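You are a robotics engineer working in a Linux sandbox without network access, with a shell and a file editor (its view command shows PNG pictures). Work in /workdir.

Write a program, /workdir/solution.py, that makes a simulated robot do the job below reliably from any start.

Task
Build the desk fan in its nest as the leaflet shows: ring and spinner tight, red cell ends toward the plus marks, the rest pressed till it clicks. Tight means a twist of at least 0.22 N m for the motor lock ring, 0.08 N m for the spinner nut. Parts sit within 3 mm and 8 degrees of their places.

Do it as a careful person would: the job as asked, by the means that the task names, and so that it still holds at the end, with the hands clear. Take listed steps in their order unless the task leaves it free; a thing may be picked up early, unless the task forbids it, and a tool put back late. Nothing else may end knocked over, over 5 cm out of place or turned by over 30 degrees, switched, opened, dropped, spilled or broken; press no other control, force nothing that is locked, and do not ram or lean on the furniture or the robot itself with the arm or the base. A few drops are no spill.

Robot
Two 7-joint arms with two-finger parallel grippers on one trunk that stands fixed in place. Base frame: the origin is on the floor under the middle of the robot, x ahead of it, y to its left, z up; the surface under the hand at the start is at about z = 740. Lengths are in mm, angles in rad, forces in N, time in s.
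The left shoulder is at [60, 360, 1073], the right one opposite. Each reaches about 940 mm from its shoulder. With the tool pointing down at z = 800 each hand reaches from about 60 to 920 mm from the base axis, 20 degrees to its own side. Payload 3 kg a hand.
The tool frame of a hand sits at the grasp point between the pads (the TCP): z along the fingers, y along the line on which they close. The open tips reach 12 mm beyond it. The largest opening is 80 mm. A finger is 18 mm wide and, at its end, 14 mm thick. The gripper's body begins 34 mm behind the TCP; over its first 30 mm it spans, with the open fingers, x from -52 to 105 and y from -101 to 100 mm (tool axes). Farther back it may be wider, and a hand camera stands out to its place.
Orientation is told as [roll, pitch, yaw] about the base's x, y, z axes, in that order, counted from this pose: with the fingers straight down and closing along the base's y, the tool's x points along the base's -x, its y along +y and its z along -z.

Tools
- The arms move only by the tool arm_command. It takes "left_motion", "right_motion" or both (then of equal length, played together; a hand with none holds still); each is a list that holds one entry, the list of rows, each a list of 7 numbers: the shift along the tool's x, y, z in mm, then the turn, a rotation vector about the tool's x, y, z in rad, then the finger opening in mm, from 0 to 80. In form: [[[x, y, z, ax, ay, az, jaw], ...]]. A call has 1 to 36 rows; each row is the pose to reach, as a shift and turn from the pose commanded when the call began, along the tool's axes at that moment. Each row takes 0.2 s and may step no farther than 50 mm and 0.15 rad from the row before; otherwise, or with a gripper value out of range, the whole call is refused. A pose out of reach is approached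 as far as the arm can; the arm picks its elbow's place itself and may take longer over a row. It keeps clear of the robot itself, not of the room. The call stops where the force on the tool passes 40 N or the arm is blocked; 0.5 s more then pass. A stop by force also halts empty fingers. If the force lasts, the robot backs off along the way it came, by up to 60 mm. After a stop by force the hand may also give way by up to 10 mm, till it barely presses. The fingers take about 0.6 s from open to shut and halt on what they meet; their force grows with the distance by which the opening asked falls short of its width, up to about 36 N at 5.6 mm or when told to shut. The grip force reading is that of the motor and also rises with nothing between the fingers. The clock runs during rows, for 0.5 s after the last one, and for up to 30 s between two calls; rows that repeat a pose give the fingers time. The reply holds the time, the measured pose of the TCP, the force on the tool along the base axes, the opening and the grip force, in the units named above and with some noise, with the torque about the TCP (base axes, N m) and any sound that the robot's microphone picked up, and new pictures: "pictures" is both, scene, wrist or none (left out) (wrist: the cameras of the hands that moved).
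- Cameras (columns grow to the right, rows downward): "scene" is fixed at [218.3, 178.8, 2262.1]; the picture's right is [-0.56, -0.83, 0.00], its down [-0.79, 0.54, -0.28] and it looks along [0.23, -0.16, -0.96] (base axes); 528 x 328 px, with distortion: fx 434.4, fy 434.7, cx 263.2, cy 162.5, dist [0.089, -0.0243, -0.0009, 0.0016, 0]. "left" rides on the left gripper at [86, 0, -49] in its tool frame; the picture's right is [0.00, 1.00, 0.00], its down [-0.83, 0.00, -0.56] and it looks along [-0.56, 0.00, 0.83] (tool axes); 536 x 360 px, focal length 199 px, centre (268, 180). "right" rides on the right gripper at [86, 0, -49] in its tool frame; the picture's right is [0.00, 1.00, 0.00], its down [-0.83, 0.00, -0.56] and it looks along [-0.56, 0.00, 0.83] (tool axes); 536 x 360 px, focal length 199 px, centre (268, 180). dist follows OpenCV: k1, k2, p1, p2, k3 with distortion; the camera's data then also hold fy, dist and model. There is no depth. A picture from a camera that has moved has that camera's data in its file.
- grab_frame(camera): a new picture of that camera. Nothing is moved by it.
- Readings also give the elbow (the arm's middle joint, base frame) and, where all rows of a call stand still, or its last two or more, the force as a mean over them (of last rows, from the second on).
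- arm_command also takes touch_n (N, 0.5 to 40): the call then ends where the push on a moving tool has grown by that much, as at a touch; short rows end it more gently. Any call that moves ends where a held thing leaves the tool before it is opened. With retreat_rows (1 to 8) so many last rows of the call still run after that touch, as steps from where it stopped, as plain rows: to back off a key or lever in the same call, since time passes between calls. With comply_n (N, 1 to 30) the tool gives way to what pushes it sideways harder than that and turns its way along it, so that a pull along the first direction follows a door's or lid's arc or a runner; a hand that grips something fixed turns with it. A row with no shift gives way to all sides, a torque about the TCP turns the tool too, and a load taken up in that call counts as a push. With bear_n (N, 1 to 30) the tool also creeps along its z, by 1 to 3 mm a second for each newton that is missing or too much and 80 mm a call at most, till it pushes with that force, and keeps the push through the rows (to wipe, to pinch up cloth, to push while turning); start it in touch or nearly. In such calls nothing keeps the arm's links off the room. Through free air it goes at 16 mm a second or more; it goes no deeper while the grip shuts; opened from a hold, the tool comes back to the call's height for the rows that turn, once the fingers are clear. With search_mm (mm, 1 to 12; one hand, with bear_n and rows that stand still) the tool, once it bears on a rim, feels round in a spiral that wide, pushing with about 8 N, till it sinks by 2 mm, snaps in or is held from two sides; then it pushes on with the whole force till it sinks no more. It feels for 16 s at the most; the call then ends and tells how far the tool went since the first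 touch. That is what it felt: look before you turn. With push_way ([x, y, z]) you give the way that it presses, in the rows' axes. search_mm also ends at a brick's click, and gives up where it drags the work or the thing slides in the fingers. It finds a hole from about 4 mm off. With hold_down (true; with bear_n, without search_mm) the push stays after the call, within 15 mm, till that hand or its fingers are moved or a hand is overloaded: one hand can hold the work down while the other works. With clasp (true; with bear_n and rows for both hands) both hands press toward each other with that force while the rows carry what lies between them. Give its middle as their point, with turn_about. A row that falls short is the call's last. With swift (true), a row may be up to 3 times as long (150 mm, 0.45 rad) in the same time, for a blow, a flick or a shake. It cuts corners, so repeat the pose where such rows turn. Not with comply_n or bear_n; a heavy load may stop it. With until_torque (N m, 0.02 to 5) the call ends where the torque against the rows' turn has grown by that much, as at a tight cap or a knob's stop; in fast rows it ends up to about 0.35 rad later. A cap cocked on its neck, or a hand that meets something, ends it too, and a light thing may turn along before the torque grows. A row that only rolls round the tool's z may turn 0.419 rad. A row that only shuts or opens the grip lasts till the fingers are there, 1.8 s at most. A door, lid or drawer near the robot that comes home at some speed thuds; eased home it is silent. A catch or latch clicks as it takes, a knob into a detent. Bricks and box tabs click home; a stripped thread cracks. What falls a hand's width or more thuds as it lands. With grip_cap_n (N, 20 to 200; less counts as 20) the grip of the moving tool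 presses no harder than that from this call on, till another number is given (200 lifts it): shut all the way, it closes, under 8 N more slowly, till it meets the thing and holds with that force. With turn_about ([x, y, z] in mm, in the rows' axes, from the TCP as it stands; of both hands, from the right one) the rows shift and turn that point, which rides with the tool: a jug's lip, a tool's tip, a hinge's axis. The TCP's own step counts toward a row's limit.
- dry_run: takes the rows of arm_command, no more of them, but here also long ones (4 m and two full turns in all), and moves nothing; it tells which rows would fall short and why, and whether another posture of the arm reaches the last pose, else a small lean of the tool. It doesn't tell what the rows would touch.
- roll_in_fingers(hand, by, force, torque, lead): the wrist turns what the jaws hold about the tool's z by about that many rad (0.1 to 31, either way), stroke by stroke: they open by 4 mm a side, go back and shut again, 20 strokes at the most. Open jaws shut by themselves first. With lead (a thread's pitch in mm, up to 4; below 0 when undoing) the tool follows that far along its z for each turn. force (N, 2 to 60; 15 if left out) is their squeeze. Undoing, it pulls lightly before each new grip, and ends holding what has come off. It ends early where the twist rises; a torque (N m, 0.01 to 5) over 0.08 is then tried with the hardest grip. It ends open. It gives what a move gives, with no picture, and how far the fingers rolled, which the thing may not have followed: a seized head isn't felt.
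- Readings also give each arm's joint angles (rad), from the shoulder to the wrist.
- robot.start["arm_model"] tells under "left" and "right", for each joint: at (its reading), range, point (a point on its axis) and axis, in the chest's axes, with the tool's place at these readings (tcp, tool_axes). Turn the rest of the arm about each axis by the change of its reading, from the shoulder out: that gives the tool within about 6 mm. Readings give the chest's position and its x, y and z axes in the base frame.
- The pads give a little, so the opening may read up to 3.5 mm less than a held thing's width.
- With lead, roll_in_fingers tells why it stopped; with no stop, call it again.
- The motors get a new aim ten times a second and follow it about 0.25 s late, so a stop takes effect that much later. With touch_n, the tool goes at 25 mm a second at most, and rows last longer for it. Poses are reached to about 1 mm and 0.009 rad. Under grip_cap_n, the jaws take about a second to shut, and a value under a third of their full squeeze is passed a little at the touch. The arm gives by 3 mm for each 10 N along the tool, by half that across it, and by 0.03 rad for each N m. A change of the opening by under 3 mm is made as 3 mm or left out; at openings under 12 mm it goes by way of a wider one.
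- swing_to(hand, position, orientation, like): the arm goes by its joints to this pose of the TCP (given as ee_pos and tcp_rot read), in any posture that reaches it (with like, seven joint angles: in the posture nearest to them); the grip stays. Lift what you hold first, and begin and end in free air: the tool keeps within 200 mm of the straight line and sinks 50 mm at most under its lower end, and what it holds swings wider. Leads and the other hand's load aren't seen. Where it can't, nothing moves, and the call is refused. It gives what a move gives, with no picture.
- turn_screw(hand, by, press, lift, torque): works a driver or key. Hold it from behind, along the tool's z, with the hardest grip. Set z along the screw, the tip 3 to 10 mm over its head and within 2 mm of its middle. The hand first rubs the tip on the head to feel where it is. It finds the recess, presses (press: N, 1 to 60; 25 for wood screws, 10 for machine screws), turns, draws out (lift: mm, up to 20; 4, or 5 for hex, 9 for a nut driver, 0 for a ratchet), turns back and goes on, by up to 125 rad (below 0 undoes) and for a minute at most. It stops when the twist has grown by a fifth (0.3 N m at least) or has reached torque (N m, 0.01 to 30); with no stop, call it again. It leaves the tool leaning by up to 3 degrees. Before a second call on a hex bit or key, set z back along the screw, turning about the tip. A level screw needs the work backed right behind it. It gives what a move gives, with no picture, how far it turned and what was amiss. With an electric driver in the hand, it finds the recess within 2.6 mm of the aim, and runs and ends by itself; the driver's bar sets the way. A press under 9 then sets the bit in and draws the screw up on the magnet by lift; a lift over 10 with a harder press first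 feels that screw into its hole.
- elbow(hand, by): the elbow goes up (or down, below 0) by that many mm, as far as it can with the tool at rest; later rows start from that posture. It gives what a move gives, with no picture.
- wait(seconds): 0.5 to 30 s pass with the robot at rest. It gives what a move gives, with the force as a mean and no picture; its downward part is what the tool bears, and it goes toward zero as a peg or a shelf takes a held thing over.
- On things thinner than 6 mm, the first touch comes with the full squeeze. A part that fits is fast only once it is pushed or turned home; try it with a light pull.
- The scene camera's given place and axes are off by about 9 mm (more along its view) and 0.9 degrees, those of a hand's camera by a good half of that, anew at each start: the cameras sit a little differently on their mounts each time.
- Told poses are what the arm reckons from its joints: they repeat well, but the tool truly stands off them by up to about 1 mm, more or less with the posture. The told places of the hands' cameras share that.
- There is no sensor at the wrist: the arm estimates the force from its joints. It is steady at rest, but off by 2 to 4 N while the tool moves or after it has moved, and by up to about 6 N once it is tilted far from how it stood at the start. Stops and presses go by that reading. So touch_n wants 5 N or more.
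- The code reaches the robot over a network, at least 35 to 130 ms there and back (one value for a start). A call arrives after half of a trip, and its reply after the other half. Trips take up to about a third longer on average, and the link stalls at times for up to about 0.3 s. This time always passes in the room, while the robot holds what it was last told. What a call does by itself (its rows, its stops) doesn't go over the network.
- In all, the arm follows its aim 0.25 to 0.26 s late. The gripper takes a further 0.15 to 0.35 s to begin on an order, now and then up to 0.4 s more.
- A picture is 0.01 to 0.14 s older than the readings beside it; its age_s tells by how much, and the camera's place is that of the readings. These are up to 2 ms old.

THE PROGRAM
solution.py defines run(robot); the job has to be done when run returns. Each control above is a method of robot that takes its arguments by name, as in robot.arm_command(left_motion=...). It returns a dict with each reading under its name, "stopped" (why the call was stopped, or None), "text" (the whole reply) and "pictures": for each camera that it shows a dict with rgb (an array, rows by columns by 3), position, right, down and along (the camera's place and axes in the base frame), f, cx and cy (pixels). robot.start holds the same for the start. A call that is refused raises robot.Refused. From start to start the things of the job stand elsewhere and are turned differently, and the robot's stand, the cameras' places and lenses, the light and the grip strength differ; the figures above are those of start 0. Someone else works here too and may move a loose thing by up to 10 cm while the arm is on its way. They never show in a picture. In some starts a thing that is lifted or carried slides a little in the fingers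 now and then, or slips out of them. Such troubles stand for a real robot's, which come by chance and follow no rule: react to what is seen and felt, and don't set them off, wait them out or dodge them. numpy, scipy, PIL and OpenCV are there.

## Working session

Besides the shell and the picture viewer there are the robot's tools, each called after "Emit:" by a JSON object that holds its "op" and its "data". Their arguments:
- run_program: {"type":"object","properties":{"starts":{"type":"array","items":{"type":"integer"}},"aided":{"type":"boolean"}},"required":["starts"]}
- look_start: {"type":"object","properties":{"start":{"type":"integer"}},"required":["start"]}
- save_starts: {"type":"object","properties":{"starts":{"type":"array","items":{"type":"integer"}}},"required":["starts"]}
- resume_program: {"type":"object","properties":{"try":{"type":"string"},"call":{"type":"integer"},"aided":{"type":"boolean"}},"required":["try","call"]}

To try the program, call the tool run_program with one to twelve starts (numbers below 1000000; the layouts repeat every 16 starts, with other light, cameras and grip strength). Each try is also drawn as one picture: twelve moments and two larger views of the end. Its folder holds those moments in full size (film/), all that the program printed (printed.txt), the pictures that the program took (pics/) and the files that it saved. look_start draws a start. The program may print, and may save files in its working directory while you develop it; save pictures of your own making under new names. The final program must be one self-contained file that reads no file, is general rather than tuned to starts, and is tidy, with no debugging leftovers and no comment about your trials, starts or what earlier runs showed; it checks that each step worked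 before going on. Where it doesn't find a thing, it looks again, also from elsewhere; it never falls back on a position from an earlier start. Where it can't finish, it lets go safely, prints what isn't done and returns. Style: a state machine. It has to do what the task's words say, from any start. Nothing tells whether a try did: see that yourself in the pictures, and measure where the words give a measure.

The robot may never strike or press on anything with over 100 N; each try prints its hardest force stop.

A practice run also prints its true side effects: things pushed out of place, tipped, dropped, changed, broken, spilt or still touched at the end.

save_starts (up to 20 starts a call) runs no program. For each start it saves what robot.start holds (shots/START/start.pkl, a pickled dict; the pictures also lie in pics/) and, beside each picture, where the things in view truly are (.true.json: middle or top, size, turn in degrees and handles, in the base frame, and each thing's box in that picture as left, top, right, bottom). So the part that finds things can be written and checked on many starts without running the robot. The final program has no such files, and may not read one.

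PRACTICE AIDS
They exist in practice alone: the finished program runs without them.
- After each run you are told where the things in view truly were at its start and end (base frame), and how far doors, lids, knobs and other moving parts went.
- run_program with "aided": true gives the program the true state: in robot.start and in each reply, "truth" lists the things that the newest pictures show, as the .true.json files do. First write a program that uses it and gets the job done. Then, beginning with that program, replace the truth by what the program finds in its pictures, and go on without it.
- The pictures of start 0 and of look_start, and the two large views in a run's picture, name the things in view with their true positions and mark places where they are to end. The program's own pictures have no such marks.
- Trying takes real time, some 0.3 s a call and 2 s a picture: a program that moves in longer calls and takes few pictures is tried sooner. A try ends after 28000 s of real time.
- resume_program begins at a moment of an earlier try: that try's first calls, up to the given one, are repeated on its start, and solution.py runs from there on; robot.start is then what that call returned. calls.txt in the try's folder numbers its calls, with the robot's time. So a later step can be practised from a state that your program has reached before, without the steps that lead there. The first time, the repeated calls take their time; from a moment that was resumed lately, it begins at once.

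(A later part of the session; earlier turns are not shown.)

Emit:
{"op": "run_program", "data": {"starts": [9,41,57], "aided": true}}

```text
start 9: the program ran to its end; ended at 160 s after 100 calls; force stops 0; side effects: none; picture: runs/010_start9/film.png
truly, at the start (base frame, mm): fan motor middle [425.0, 284.0, 769.0], turned 172.0 degrees; fan propeller middle [609.0, -114.0, 750.0], turned -72.0 degrees; front guard middle [614.0, 356.0, 763.0], turned 180.0 degrees; speed board middle [629.0, -283.0, 756.0], turned 70.0 degrees; motor lock ring middle [452.0, -113.0, 750.0], turned 51.0 degrees; spinner nut middle [301.0, -192.0, 747.0], turned 172.0 degrees; centre cap middle [330.0, 214.0, 745.0], turned 79.0 degrees; retaining cap middle [363.0, 432.0, 746.0], turned -15.0 degrees; retaining cap middle [412.0, -20.0, 746.0], turned -159.0 degrees; retaining cap middle [422.0, 413.0, 746.0], turned -41.0 degrees; retaining cap middle [473.0, 302.0, 746.0], turned 162.0 degrees; battery cell middle [655.0, 13.0, 749.0], turned -101.0 degrees; battery cell middle [383.0, -312.0, 749.0], turned 172.0 degrees; foot cover middle [499.0, 494.0, 750.0], turned 169.0 degrees; speed knob middle [344.0, 328.0, 748.0], turned 35.0 degrees; desk fan leaflet middle [863.0, 17.0, 873.0], turned -91.0 degrees
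truly, at the end (base frame, mm): fan motor middle [425.0, 284.0, 769.0], turned 172.0 degrees; fan propeller middle [609.0, -114.0, 750.0], turned -72.0 degrees; front guard middle [614.0, 356.0, 763.0], turned 180.0 degrees; speed board middle [412.0, 130.0, 771.0], turned 89.0 degrees; motor lock ring middle [452.0, -113.0, 750.0], turned 51.0 degrees; spinner nut middle [301.0, -192.0, 747.0], turned 172.0 degrees; centre cap middle [330.0, 214.0, 745.0], turned 79.0 degrees; retaining cap middle [363.0, 432.0, 746.0], turned -15.0 degrees; retaining cap middle [412.0, -20.0, 746.0], turned -159.0 degrees; retaining cap middle [422.0, 413.0, 746.0], turned -41.0 degrees; retaining cap middle [473.0, 302.0, 746.0], turned 162.0 degrees; battery cell middle [655.0, 13.0, 749.0], turned -101.0 degrees; foot cover middle [411.0, 130.0, 766.0], turned 90.0 degrees; speed knob middle [344.0, 328.0, 748.0], turned 35.0 degrees; desk fan body middle [498.0, 130.0, 773.0], turned -90.0 degrees; desk fan cell holder middle [465.0, -215.0, 745.0], turned -90.0 degrees
90.0, 788.2] r=[-0.002, -0.002, -1.571] F=[-0.6, 0.9, -0.8] Tz=0.07 w=47.3 
cover bear 4 {} t=105.7 p=[411.7, 189.9, 781.1] r=[-0.004, -0.001, -1.573] F=[-1.2, 1.4, 5.2] Tz=-0.05 w=47.3 
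cover bear 8 {} t=107.5 p=[411.7, 189.9, 781.0] r=[-0.004, -0.003, -1.573] F=[-2.1, 1.9, 8.6] Tz=-0.07 w=47.3 
cover push bear 5 {} t=119.1 p=[411.3, 152.1, 794.1] r=[0.007, -0.004, 0.004] F=[-0.3, 0.8, 0.7] Tz=0.03 w=0.0 
cover push bear 10 {} t=120.9 p=[411.5, 152.1, 789.1] r=[0.005, -0.005, 0.005] F=[-0.8, 3.2, 10.3] Tz=-0.05 w=0.0 
cover push bear 15 {} t=122.8 p=[411.5, 152.0, 789.0] r=[0.005, -0.005, 0.005] F=[-2.2, 4.1, 15.3] Tz=-0.04 w=0.0 
   SOUND 124.6 {'heard': 'snap'}
cover push bear 20 {} t=124.6 p=[411.3, 152.2, 788.1] r=[0.005, -0.005, 0.003] F=[-3.9, 5.5, 21.0] Tz=0.03 w=0.0 heard: snap
cover push bear 25 {} t=126.4 p=[411.4, 152.1, 788.1] r=[0.005, -0.007, 0.003] F=[-5.4, 6.4, 26.3] Tz=0.01 w=0.0 
cover push bear 30 {} t=128.2 p=[411.4, 152.0, 788.0] r=[0.005, -0.007, 0.003] F=[-6.9, 7.6, 32.2] Tz=-0.01 w=0.0 
0 left hand would fall short: row 2 (row 2: joint 4 at its end (1 is at the shoulder); short by 56.0 mm and 0.0 rad; another posture of the arm reaches the last pose)
-0.8 left hand would fall short: row 2 (row 2: joint 4 at its end (1 is at the shoulder); short by 56.0 mm and 0.0 rad; another posture of the arm reaches the last pose)
-1.57 left hand would fall short: row 2 (row 2: joint 4 at its end (1 is at the shoulder); short by 56.0 mm and 0.0 rad; another posture of the arm reaches the last pose)
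0.8 left hand would fall short: row 2 (row 2: joint 4 at its end (1 is at the shoulder); short by 56.0 mm and 0.0 rad; another posture of the arm reaches the last pose)
1.57 left hand would fall short: row 2 (row 2: joint 4, 7 at its end (1 is at the shoulder); short by 56.0 mm and 0.0 rad; another posture of the arm reaches the last pose)
knob gripped t=142.2 p=[344.1, 328.1, 812.8] r=[-0.002, 0.0, -1.569] F=[0.0, -0.8, -1.1] Tz=0.06 w=0.0 
knob hover t=148.8 p=[411.1, 130.4, 863.5] r=[0.002, 0.002, 0.002] F=[0.2, 0.7, 0.0] Tz=0.1 w=0.0 
knob bear 4 {} t=150.7 p=[411.4, 130.4, 857.6] r=[0.002, 0.002, 0.002] F=[1.0, 0.9, 1.3] Tz=-0.1 w=0.0 
knob bear 8 {} t=152.5 p=[411.2, 130.2, 848.8] r=[0.002, 0.002, 0.002] F=[1.3, -0.1, 0.5] Tz=0.0 w=0.0 
knob bear 12 {} t=154.3 p=[411.1, 130.1, 826.3] r=[0.002, 0.002, 0.002] F=[-0.9, 0.6, 0.4] Tz=0.0 w=0.0 
knob bear 16 {} t=156.1 p=[411.4, 130.2, 799.9] r=[0.002, 0.002, 0.002] F=[-0.4, 0.1, 1.3] Tz=-0.03 w=0.0

start 41: the program crashed; ended at 7 s after 5 calls; force stops 0; side effects: none; picture: runs/010_start41/film.png
truly, at the start (base frame, mm): fan motor middle [425.0, 284.0, 769.0], turned 172.0 degrees; fan propeller middle [609.0, -114.0, 750.0], turned -72.0 degrees; front guard middle [614.0, 356.0, 763.0], turned 180.0 degrees; speed board middle [629.0, -283.0, 756.0], turned 70.0 degrees; motor lock ring middle [452.0, -113.0, 750.0], turned 51.0 degrees; spinner nut middle [301.0, -192.0, 747.0], turned 172.0 degrees; centre cap middle [330.0, 214.0, 745.0], turned 79.0 degrees; retaining cap middle [363.0, 432.0, 746.0], turned -15.0 degrees; retaining cap middle [412.0, -20.0, 746.0], turned -159.0 degrees; retaining cap middle [422.0, 413.0, 746.0], turned -41.0 degrees; retaining cap middle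 [473.0, 302.0, 746.0], turned 162.0 degrees; battery cell middle [655.0, 13.0, 749.0], turned -101.0 degrees; battery cell middle [383.0, -312.0, 749.0], turned 172.0 degrees; foot cover middle [499.0, 494.0, 750.0], turned 169.0 degrees; speed knob middle [344.0, 328.0, 748.0], turned 35.0 degrees; desk fan body middle [498.0, 130.0, 773.0], turned -90.0 degrees
truly, at the end (base frame, mm): fan motor middle [425.0, 284.0, 769.0], turned 172.0 degrees; fan propeller middle [609.0, -114.0, 750.0], turned -72.0 degrees; front guard middle [614.0, 356.0, 763.0], turned 180.0 degrees; speed board middle [629.0, -283.0, 756.0], turned 70.0 degrees; motor lock ring middle [452.0, -113.0, 750.0], turned 51.0 degrees; spinner nut middle [301.0, -192.0, 747.0], turned 172.0 degrees; retaining cap middle [363.0, 432.0, 746.0], turned -15.0 degrees; retaining cap middle [422.0, 413.0, 746.0], turned -41.0 degrees; retaining cap middle [473.0, 302.0, 746.0], turned 162.0 degrees; battery cell middle [655.0, 13.0, 749.0], turned -101.0 degrees; battery cell middle [383.0, -312.0, 749.0], turned 172.0 degrees; foot cover middle [499.0, 494.0, 750.0], turned 169.0 degrees; speed knob middle [344.0, 328.0, 748.0], turned 35.0 degrees; desk fan body middle [498.0, 130.0, 773.0], turned -90.0 degrees
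Traceback (most recent call last):
  File "solution.py", line 123, in run
    c,y=now(b,h,'fan motor',(425,284)); g=pick(b,h,c,757,near(y-np.pi/2,-0.5,np.pi),28,'motor')
                                          ~~~~^^^^^^^^^^^^^^^^^^^^^^^^^^^^^^^^^^^^^^^^^^^^^^^^^
  File "solution.py", line 61, in pick
    b.go(h,[p0[0],p0[1],max(p0[2],zs)],R,b.last[h+'_grip_width'])
    ~~~~^^^^^^^^^^^^^^^^^^^^^^^^^^^^^^^^^^^^^^^^^^^^^^^^^^^^^^^^^
  File "solution.py", line 25, in go
    return s.cmd(h,s.rows(h,p,R,jaw,step=step,hold=hold),pictures,**kw)
           ~~~~~^^^^^^^^^^^^^^^^^^^^^^^^^^^^^^^^^^^^^^^^^^^^^^^^^^^^^^^
  File "solution.py", line 19, in cmd
    s.last=s.r.arm_command(**{h+'_motion':[rows]},**kw)
           ~~~~~~~~~~~~~~~^^^^^^^^^^^^^^^^^^^^^^^^^^^^^
Refused: 80.1 is not a number from 0 to 80

start 57: the program ran to its end; ended at 319 s after 118 calls; force stops 0; side effects: df body is still touched; picture: runs/010_start57/film.png
truly, at the start (base frame, mm): fan motor middle [425.0, 284.0, 769.0], turned 172.0 degrees; fan propeller middle [609.0, -114.0, 750.0], turned -72.0 degrees; front guard middle [614.0, 356.0, 763.0], turned 180.0 degrees; speed board middle [629.0, -283.0, 756.0], turned 70.0 degrees; motor lock ring middle [452.0, -113.0, 750.0], turned 51.0 degrees; spinner nut middle [301.0, -192.0, 747.0], turned 172.0 degrees; centre cap middle [330.0, 214.0, 745.0], turned 79.0 degrees; retaining cap middle [363.0, 432.0, 746.0], turned -15.0 degrees; retaining cap middle [412.0, -20.0, 746.0], turned -159.0 degrees; retaining cap middle [422.0, 413.0, 746.0], turned -41.0 degrees; retaining cap middle [473.0, 302.0, 746.0], turned 162.0 degrees; battery cell middle [655.0, 13.0, 749.0], turned -101.0 degrees; battery cell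 middle [383.0, -312.0, 749.0], turned 172.0 degrees; foot cover middle [499.0, 494.0, 750.0], turned 169.0 degrees; speed knob middle [344.0, 328.0, 748.0], turned 35.0 degrees; desk fan cell holder middle [465.0, -215.0, 745.0], turned -90.0 degrees
truly, at the end (base frame, mm): fan motor middle [469.0, 281.0, 754.0], turned -12.0 degrees; fan propeller middle [537.0, 129.0, 756.0], turned -55.0 degrees; front guard middle [614.0, 356.0, 763.0], turned 180.0 degrees; speed board middle [629.0, -283.0, 756.0], turned 70.0 degrees; motor lock ring middle [452.0, -113.0, 750.0], turned 51.0 degrees; spinner nut middle [534.0, 130.0, 774.0], turned 60.0 degrees; retaining cap middle [363.0, 432.0, 746.0], turned -15.0 degrees; retaining cap middle [412.0, -20.0, 746.0], turned -159.0 degrees; retaining cap middle [422.0, 413.0, 746.0], turned -41.0 degrees; battery cell middle [655.0, 13.0, 749.0], turned -101.0 degrees; battery cell middle [383.0, -312.0, 749.0], turned 172.0 degrees; foot cover middle [499.0, 494.0, 750.0], turned 169.0 degrees; speed knob middle [344.0, 328.0, 748.0], turned 35.0 degrees; desk fan body middle [364.0, 560.0, 1059.0], turned -90.0 degrees; desk fan leaflet middle [863.0, 17.0, 873.0], turned -91.0 degrees; desk fan cell holder middle [465.0, -215.0, 745.0], turned -90.0 degrees
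w=27.2 
   STOP 16.4 stopped in row 5 (left hand): the held thing left the tool; the commanded pose is now the measured one
motor hover t=22.2 p=[535.1, 130.6, 796.7] r=[0.005, 0.002, -0.002] F=[0.6, -0.4, 0.9] Tz=0.09 w=0.0 
motor bear 5 {} t=24.7 p=[534.7, 130.2, 787.6] r=[0.004, 0.002, -0.002] F=[0.6, -0.5, 1.2] Tz=0.14 w=0.0 
motor bear 10 {} t=27.3 p=[535.6, 130.3, 761.0] r=[0.004, 0.0, -0.002] F=[-1.3, 1.9, 9.0] Tz=-0.03 w=0.0 
prop gripped t=64.7 p=[608.1, -114.0, 768.0] r=[0.004, 0.004, 0.499] F=[0.1, -0.2, -0.7] Tz=-0.16 w=31.5 
prop hover t=74.4 p=[534.2, 129.8, 839.3] r=[-0.003, 0.005, 0.797] F=[0.7, -1.9, 0.2] Tz=-0.05 w=31.5 
prop bear 5 {} t=79.1 p=[534.4, 129.9, 813.5] r=[-0.003, 0.007, 0.806] F=[0.5, -1.7, -2.0] Tz=-0.01 w=31.5 
prop bear 10 {} t=82.1 p=[534.9, 130.2, 773.6] r=[0.0, 0.004, 0.808] F=[-0.8, -1.5, 7.3] Tz=-0.05 w=31.5 
prop bear 10 {} t=85.8 p=[535.0, 130.4, 773.6] r=[0.0, 0.002, 0.806] F=[-1.0, -2.4, 9.5] Tz=-0.02 w=31.5 
nut gripped t=118.5 p=[301.1, -191.2, 755.7] r=[-0.003, 0.003, 0.504] F=[0.7, -1.5, 1.4] Tz=-0.09 w=25.0 
nut hover t=128.4 p=[534.8, 129.5, 826.9] r=[0.005, 0.002, 0.805] F=[0.3, -1.0, -1.3] Tz=-0.2 w=25.0 
nut bear 5 {} t=132.6 p=[535.0, 130.1, 808.0] r=[0.005, 0.002, 0.805] F=[1.7, -1.3, 0.0] Tz=0.02 w=25.0 
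roll t=163.8 p=[534.2, 130.0, 803.8] r=[0.007, -0.001, 1.677] F=[0.5, 1.4, -2.0] Tz=-0.07 w=0.0 fingers rolled: 2.269 | strokes: 2 | stopped: the grip shut on nothing
roll t=166.6 p=[534.1, 130.0, 803.9] r=[0.007, -0.001, 1.677] F=[0.5, 1.2, -1.9] Tz=-0.07 w=0.0 fingers rolled: 0.0 | strokes: 0 | stopped: the jaws are shut, and hold nothing
roll t=169.2 p=[534.2, 130.0, 803.8] r=[0.007, -0.001, 1.677] F=[0.9, 0.1, -2.2] Tz=-0.04 w=0.0 fingers rolled: 0.0 | strokes: 0 | stopped: the jaws are shut, and hold nothing
open 2.46:-0.05 2.42:-0.02 2.38:0.07 2.34:0.16 2.30:0.12 2.26:-0.05 2.22:-0.02 2.18:0.00
shut 2.16:-0.01 2.14:0.00 2.12:-0.02 2.10:-0.06 2.08:-0.03 2.06:0.03 2.04:0.04 2.02:0.04 2.00:-0.02 1.98:-0.06 1.96:-0.05 1.94:-0.08 1.92:-0.11 1.90:-0.10 1.88:-0.06 1.86:-0.02 1.84:-0.01 1.82:-0.05 1.80:-0.09 1.78:-0.14 1.76:-0.19 1.74:-0.21 1.72:-0.27 1.70:-0.27 1.68:-0.29
shut 1.62:-0.22 1.56:-0.29 1.50:-0.27 1.44:-0.26 1.38:-0.25 1.32:-0.18 1.26:-0.27 1.20:-0.18 1.14:-0.13 1.08:-0.14 1.02:-0.15 0.96:-0.03 0.90:-0.02 0.84:-0.11 0.78:-0.10 0.72:-0.13 0.66:-0.13 0.60:-0.23 0.53:-0.17 0.48:-0.14 0.42:-0.20 0.36:-0.14 0.30:-0.08 0.24:-0.12 0.18:0.01 0.12:0.01 0.06:-0.02 -0.00:-0.06 -0.06:-0.03 -0.12:-0.02
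```

```bash
cd /workdir; head -28 runs/010_start9/printed.txt | cut -c1-170
```

```text
cell gripped t=10.8 p=[383.2, -311.7, 757.1] r=[0.0, -0.005, -0.142] F=[-0.2, -0.4, 1.0] Tz=-0.04 w=17.0 
cell hover t=18.3 p=[411.2, 71.1, 783.1] r=[0.005, -0.002, 1.571] F=[0.3, -0.5, -0.4] Tz=0.0 w=17.0 
cell bear 4 {} t=20.1 p=[410.5, 71.1, 775.7] r=[0.005, -0.002, 1.571] F=[-0.7, -0.2, 0.6] Tz=0.02 w=17.0 
cell bear 4 {} t=21.9 p=[410.7, 71.1, 774.1] r=[0.004, -0.002, 1.571] F=[-0.7, -0.9, 3.5] Tz=0.12 w=17.0 
cell bear 8 {} t=23.7 p=[411.1, 71.2, 772.9] r=[0.004, -0.004, 1.571] F=[-1.6, -1.8, 6.9] Tz=0.1 w=17.0 
   SOUND 25.5 {'heard': 'snap'}
cell bear 12 {} t=25.5 p=[411.1, 71.2, 768.3] r=[0.002, -0.004, 1.569] F=[-3.1, -2.4, 11.2] Tz=0.15 w=17.0 heard: snap
cell push bear 10 {} t=37.5 p=[411.4, 71.1, 780.6] r=[-0.002, 0.005, 0.0] F=[-2.3, -3.8, 9.8] Tz=0.12 w=0.0 
cell push bear 15 {} t=39.3 p=[411.4, 71.2, 780.6] r=[-0.002, 0.005, 0.0] F=[-3.6, -5.5, 14.6] Tz=0.11 w=0.0 
board gripped t=49.8 p=[629.4, -282.5, 764.9] r=[0.004, -0.004, -0.354] F=[0.9, -0.4, 3.0] Tz=0.05 w=5.1 
board hover t=57.4 p=[411.2, 129.4, 790.5] r=[-0.003, 0.0, -0.003] F=[-0.9, -0.8, 0.5] Tz=0.12 w=5.1 
board bear 4 {} t=59.2 p=[411.2, 130.1, 784.8] r=[-0.001, 0.0, -0.003] F=[-0.8, -0.7, 1.9] Tz=0.09 w=5.1 
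board bear 8 {} t=61.1 p=[411.7, 130.3, 779.6] r=[0.0, 0.0, -0.002] F=[-2.8, -1.3, 8.2] Tz=-0.03 w=5.1 
board bear 12 {} t=62.9 p=[411.7, 130.3, 779.6] r=[0.0, -0.002, -0.004] F=[-1.9, -1.8, 12.0] Tz=-0.03 w=5.1 
board bear 16 {} t=64.7 p=[411.7, 130.4, 779.5] r=[0.002, -0.002, -0.004] F=[-2.9, -3.2, 16.2] Tz=-0.03 w=5.1 
board push bear 5 {} t=74.4 p=[411.3, 130.2, 799.6] r=[0.003, -0.002, 0.004] F=[-0.2, -0.9, 5.8] Tz=-0.01 w=0.0 
board push bear 15 {} t=76.2 p=[412.4, 130.4, 799.4] r=[0.005, -0.005, 0.004] F=[-0.7, -3.1, 14.5] Tz=-0.01 w=0.0 
cover gripped t=91.9 p=[440.2, 505.3, 763.8] r=[-0.005, 0.0, -0.197] F=[0.4, 0.3, 0.6] Tz=-0.01 w=47.3 
cover hover t=98.4 p=[411.3, 190.5, 811.9] r=[-0.002, -0.002, -1.571] F=[-2.2, 0.4, 0.3] Tz=0.07 w=47.3 
cover bear 4 {} t=100.3 p=[410.7, 190.1, 805.1] r=[-0.002, -0.002, -1.571] F=[-1.6, 0.5, -0.3] Tz=0.17 w=47.3 
cover bear 4 {} t=102.1 p=[411.1, 190.4, 796.5] r=[-0.002, -0.002, -1.571] F=[0.2, 2.6, 0.1] Tz=-0.04 w=47.3 
cover bear 4 {} t=103.9 p=[411.4, 190.0, 788.2] r=[-0.002, -0.002, -1.571] F=[-0.6, 0.9, -0.8] Tz=0.07 w=47.3 
cover bear 4 {} t=105.7 p=[411.7, 189.9, 781.1] r=[-0.004, -0.001, -1.573] F=[-1.2, 1.4, 5.2] Tz=-0.05 w=47.3 
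cover bear 8 {} t=107.5 p=[411.7, 189.9, 781.0] r=[-0.004, -0.003, -1.573] F=[-2.1, 1.9, 8.6] Tz=-0.07 w=47.3 
cover push bear 5 {} t=119.1 p=[411.3, 152.1, 794.1] r=[0.007, -0.004, 0.004] F=[-0.3, 0.8, 0.7] Tz=0.03 w=0.0 
cover push bear 10 {} t=120.9 p=[411.5, 152.1, 789.1] r=[0.005, -0.005, 0.005] F=[-0.8, 3.2, 10.3] Tz=-0.05 w=0.0 
cover push bear 15 {} t=122.8 p=[411.5, 152.0, 789.0] r=[0.005, -0.005, 0.005] F=[-2.2, 4.1, 15.3] Tz=-0.04 w=0.0 
   SOUND 124.6 {'heard': 'snap'}
```

```bash
cd /workdir; ls; ls dev tmp runs; cat dev/base0.py; cat dev/mech.py; cat dev/vis0.py
```

```text
dev
pics
runs
shots
solution.py
start0
tmp
dev:
base0.py
mech.py
mont.py
vis0.py

runs:
002_start1
003_start9
004_start9
005_start9
006_start9
007_start9
008_start9
009_start25
009_start9
010_start41
010_start57
010_start9

tmp:
a.png
b.png
cal.py
cal9L.npy
lay.py
left.png
m_left.png
m_right.png
m_scene.png
o.py
right.png
scene.png
import numpy as np, cv2, pickle, time, os
from scipy.spatial.transform import Rotation as Rot
R0=np.diag([-1.,1,-1])
CAMP=np.array([86.,0,-49])
CAMR=np.array([[0,1,0],[-0.8275,0,-0.5615],[-0.5615,0,0.8275]]).T
def rpy(r): return Rot.from_euler('xyz',r).as_matrix()@R0
class B:
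    def __init__(s,robot):
        s.r=robot; s.last=robot.start; s.n=0; s.log=[]
    def pose(s,h): return np.array(s.last[h+'_ee_pos']),rpy(s.last[h+'_tcp_rot'])
    def rows(s,h,p,R,jaw,step=40,astep=0.13,hold=0):
        p0,Rc=s.pose(h)
        d=Rc.T@(np.array(p)-p0); w=Rot.from_matrix(Rc.T@R).as_rotvec()
        n=int(max(1,np.ceil(np.linalg.norm(d)/step),np.ceil(np.linalg.norm(w)/astep)))
        rows=[[*map(float,d*(i+1)/n),*map(float,w*(i+1)/n),float(jaw)] for i in range(n)]
        return rows+[rows[-1]]*hold
    def cmd(s,h,rows,pictures=None,**kw):
        if pictures: kw['pictures']=pictures
        s.last=s.r.arm_command(**{h+'_motion':[rows]},**kw)
        if s.last['stopped'] and 'touch_n' not in kw: print('   STOP',s.last['clock'],s.last['stopped'])
        ks=[k for k in s.last if 'sound' in k or 'heard' in k or 'click' in str(s.last[k]) and k not in('text','pictures')]
        if ks: print('   SOUND',s.last['clock'],{k:s.last[k] for k in ks})
        return s.last
    def go(s,h,p,R,jaw=80,pictures=None,step=40,hold=0,**kw):
        return s.cmd(h,s.rows(h,p,R,jaw,step=step,hold=hold),pictures,**kw)
    def keep(s,h,name):
        pic=s.last['pictures'][h]
        rec={k:v for k,v in s.last.items() if k!='pictures'}; rec['pic']=pic; rec['name']=name; rec['hand']=h
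        s.log.append(rec); cv2.imwrite(f'v_{name}.png',pic['rgb'][...,::-1])
    def save(s): pickle.dump(s.log,open('log.pkl','wb'))
    def look(s,h,target,dist,elev,azim,name,jaw=80):
        # camera looks at target from dist; view direction has elevation elev below horizontal and azimuth azim
        R=rpy([0,-(np.arcsin(0.8275)-elev),azim])
        a=R@CAMR[:,2]
        c=np.array(target)-a*dist
        p=c-R@CAMP
        r=s.go(h,p,R,jaw,'wrist'); s.keep(h,name)
        print(name,np.round(p,1),r[h+'_ee_pos'],r['stopped'])
    def under(s,h,xy,z,yaw,name,off=60,jaw=80):
        R=rpy([0,0,yaw]); p=np.array([xy[0],xy[1],z])-R@np.array([off,0,0])
        p0,_=s.pose(h)
        if np.linalg.norm(p-p0)>150 and p0[2]<880:
            s.go(h,[p0[0],p0[1],880],s.pose(h)[1],jaw); s.go(h,[p[0],p[1],880],R,jaw)
        r=s.go(h,p,R,jaw,'wrist',hold=1); s.keep(h,name)
        print(name,np.round(p,1),r[h+'_ee_pos'],r['stopped'])
    def park(s,h):
        sg=1 if h=='left' else -1
        p0,R=s.pose(h)
        s.go(h,[p0[0],p0[1],max(p0[2],1000)],R)
        s.go(h,[400,sg*560,1050],rpy([0,0,0]))
def truth(robot,name,i=0):
    return [t for t in robot.start['truth'] if t['name']==name][i]
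def show(b,h,tag=''):
    r=b.last
    extra=[l for l in r['text'].split('\n') if not l.startswith(('left_','right_','chest','clock','stops so')) and 'joints allow' not in l]
    print(f"{tag} t={r['clock']} p={r[h+'_ee_pos']} r={r[h+'_tcp_rot']} F={r[h+'_ft_force']} Tz={r[h+'_torque'][2]} w={r[h+'_grip_width']}",' | '.join(extra))
def V(y): return rpy([0,0,y])
def near(y,ref,per): return ref+(y-ref+per/2)%per-per/2
def pick(b,h,xy,ztip,yaw,w,name,zs=870):
    p0,R=b.pose(h)
    b.go(h,[p0[0],p0[1],max(p0[2],zs)],R,b.last[h+'_grip_width'])
    b.go(h,[*xy,zs],V(yaw),min(80,w+24))
    b.go(h,[*xy,ztip+12+25],V(yaw),min(80,w+24),step=25)
    b.go(h,[*xy,ztip+12],V(yaw),min(80,w+24),step=10)
    b.cmd(h,[[0,0,0,0,0,0,0]]*3,'wrist'); show(b,h,name+' gripped'); b.keep(h,name+'_g')
    z=b.last[h+'_ee_pos'][2]
    b.go(h,[*xy,zs],V(yaw),0,step=25)
    return z-740
def bring(b,h,xy,z,R,name,zs=870):
    b.go(h,[*xy,zs],R,0,step=30); b.go(h,[*xy,z+12],R,0,step=20); b.go(h,[*xy,z],R,0,'wrist',step=6); show(b,h,name+' hover'); b.keep(h,name+'_h')
def bear(b,h,f,name,n=10,jaw=0,**kw):
    b.cmd(h,[[0,0,0,0,0,0,jaw]]*n,bear_n=f,**kw); show(b,h,f'{name} bear {f} {kw}')
def release(b,h,w,name,zs=870):
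    b.cmd(h,[[0,0,0,0,0,0,w]]*3); p,R=b.pose(h)
    b.go(h,[p[0],p[1],p[2]+35],R,w,'wrist',step=15); b.keep(h,name+'_r')
    b.go(h,[p[0],p[1],zs],R,w)
def push(b,h,xy,z,R,name,fs):
    b.go(h,[*xy,850],R,0); b.go(h,[*xy,z+12+12],R,0,step=20); b.go(h,[*xy,z+12+3],R,0,step=6)
    for f in fs: bear(b,h,f,name+' push',n=6)
    b.go(h,[*xy,z+50],R,0,step=10); b.go(h,[*xy,z+50],R,60,'wrist',hold=2); b.keep(h,name+'_p')
def now(b,h,name,xy):
    p0,R=b.pose(h)
    b.go(h,[p0[0],p0[1],max(p0[2],860)],R,80)
    b.go(h,[xy[0]+40,xy[1],860],V(0),80,'wrist')
    t=min([t for t in b.last['truth'] if t['name']==name],key=lambda t:np.hypot(*(np.array(t['centre'][:2])-xy)))
    return np.array(t['centre'][:2]),np.radians(t['yaw'])
def curve(b,h,n,d,jaw,name):
    out=[]
    for i in range(n):
        r=b.cmd(h,[[0,0,0,0,0,d,jaw]]); out.append((r[h+'_tcp_rot'][2],r[h+'_torque'][2]))
    print(name,' '.join(f'{a:.2f}:{t:.2f}' for a,t in out))
import numpy as np, cv2, pickle
from scipy.spatial.transform import Rotation as Rot
from scipy.optimize import least_squares
from scipy import ndimage as ndi
def cam(pic,cal):
    R=np.array([pic['right'],pic['down'],pic['along']]).T
    u,_,vt=np.linalg.svd(R); R=u@vt
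    return np.array(pic['position'])+R@cal[:3], R@Rot.from_rotvec(cal[3:6]).as_matrix()
def proj(pic,cal,X):
    c,R=cam(pic,cal); q=(np.asarray(X,float)-c)@R
    f=pic['f']*(1+(cal[6] if len(cal)>6 else 0)); du,dv=(cal[7:9] if len(cal)>7 else (0,0))
    return np.stack([pic['cx']+du+f*q[...,0]/q[...,2],pic['cy']+dv+f*q[...,1]/q[...,2]],-1)
def ortho(pic,cal,z,x0,x1,y0,y1,res):
    xs=np.arange(x0,x1,res); ys=np.arange(y0,y1,res)
    X,Y=np.meshgrid(xs,ys,indexing='ij')
    uv=proj(pic,cal,np.stack([X,Y,np.full_like(X,z)],-1)).astype(np.float32)
    return cv2.remap(pic['rgb'][...,::-1],uv[...,0],uv[...,1],cv2.INTER_CUBIC)
def load(d): return {r['name']:r for r in pickle.load(open(d+'/log.pkl','rb'))}
def grid(im,x0,x1,y0,y1,res,ox=0,oy=0,step=10):
    im=im.copy()
    for x in np.arange(np.ceil((x0-ox)/step)*step,x1-ox,step):
        v=int(round((x+ox-x0)/res)); cv2.line(im,(0,v),(12,v),(0,255,255),1); cv2.putText(im,f'{x:.0f}',(14,v+4),0,0.4,(0,255,255),1)
        for y in np.arange(np.ceil((y0-oy)/step)*step,y1-oy,step):
            u=int(round((y+oy-y0)/res)); cv2.circle(im,(u,v),1,(255,0,255),-1)
    for y in np.arange(np.ceil((y0-oy)/step)*step,y1-oy,step):
        u=int(round((y+oy-y0)/res)); cv2.line(im,(u,0),(u,12),(0,255,255),1); cv2.putText(im,f'{y:.0f}',(u-10,24),0,0.4,(0,255,255),1)
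    return im
def elev(pic,cal,o,a,b,ra,rb,res):
    A,B=np.meshgrid(np.arange(*ra,res),np.arange(*rb,res),indexing='ij')
    uv=proj(pic,cal,np.array(o)+A[...,None]*np.array(a)+B[...,None]*np.array(b)).astype(np.float32)
    return cv2.remap(pic['rgb'][...,::-1],uv[...,0],uv[...,1],cv2.INTER_CUBIC)
```

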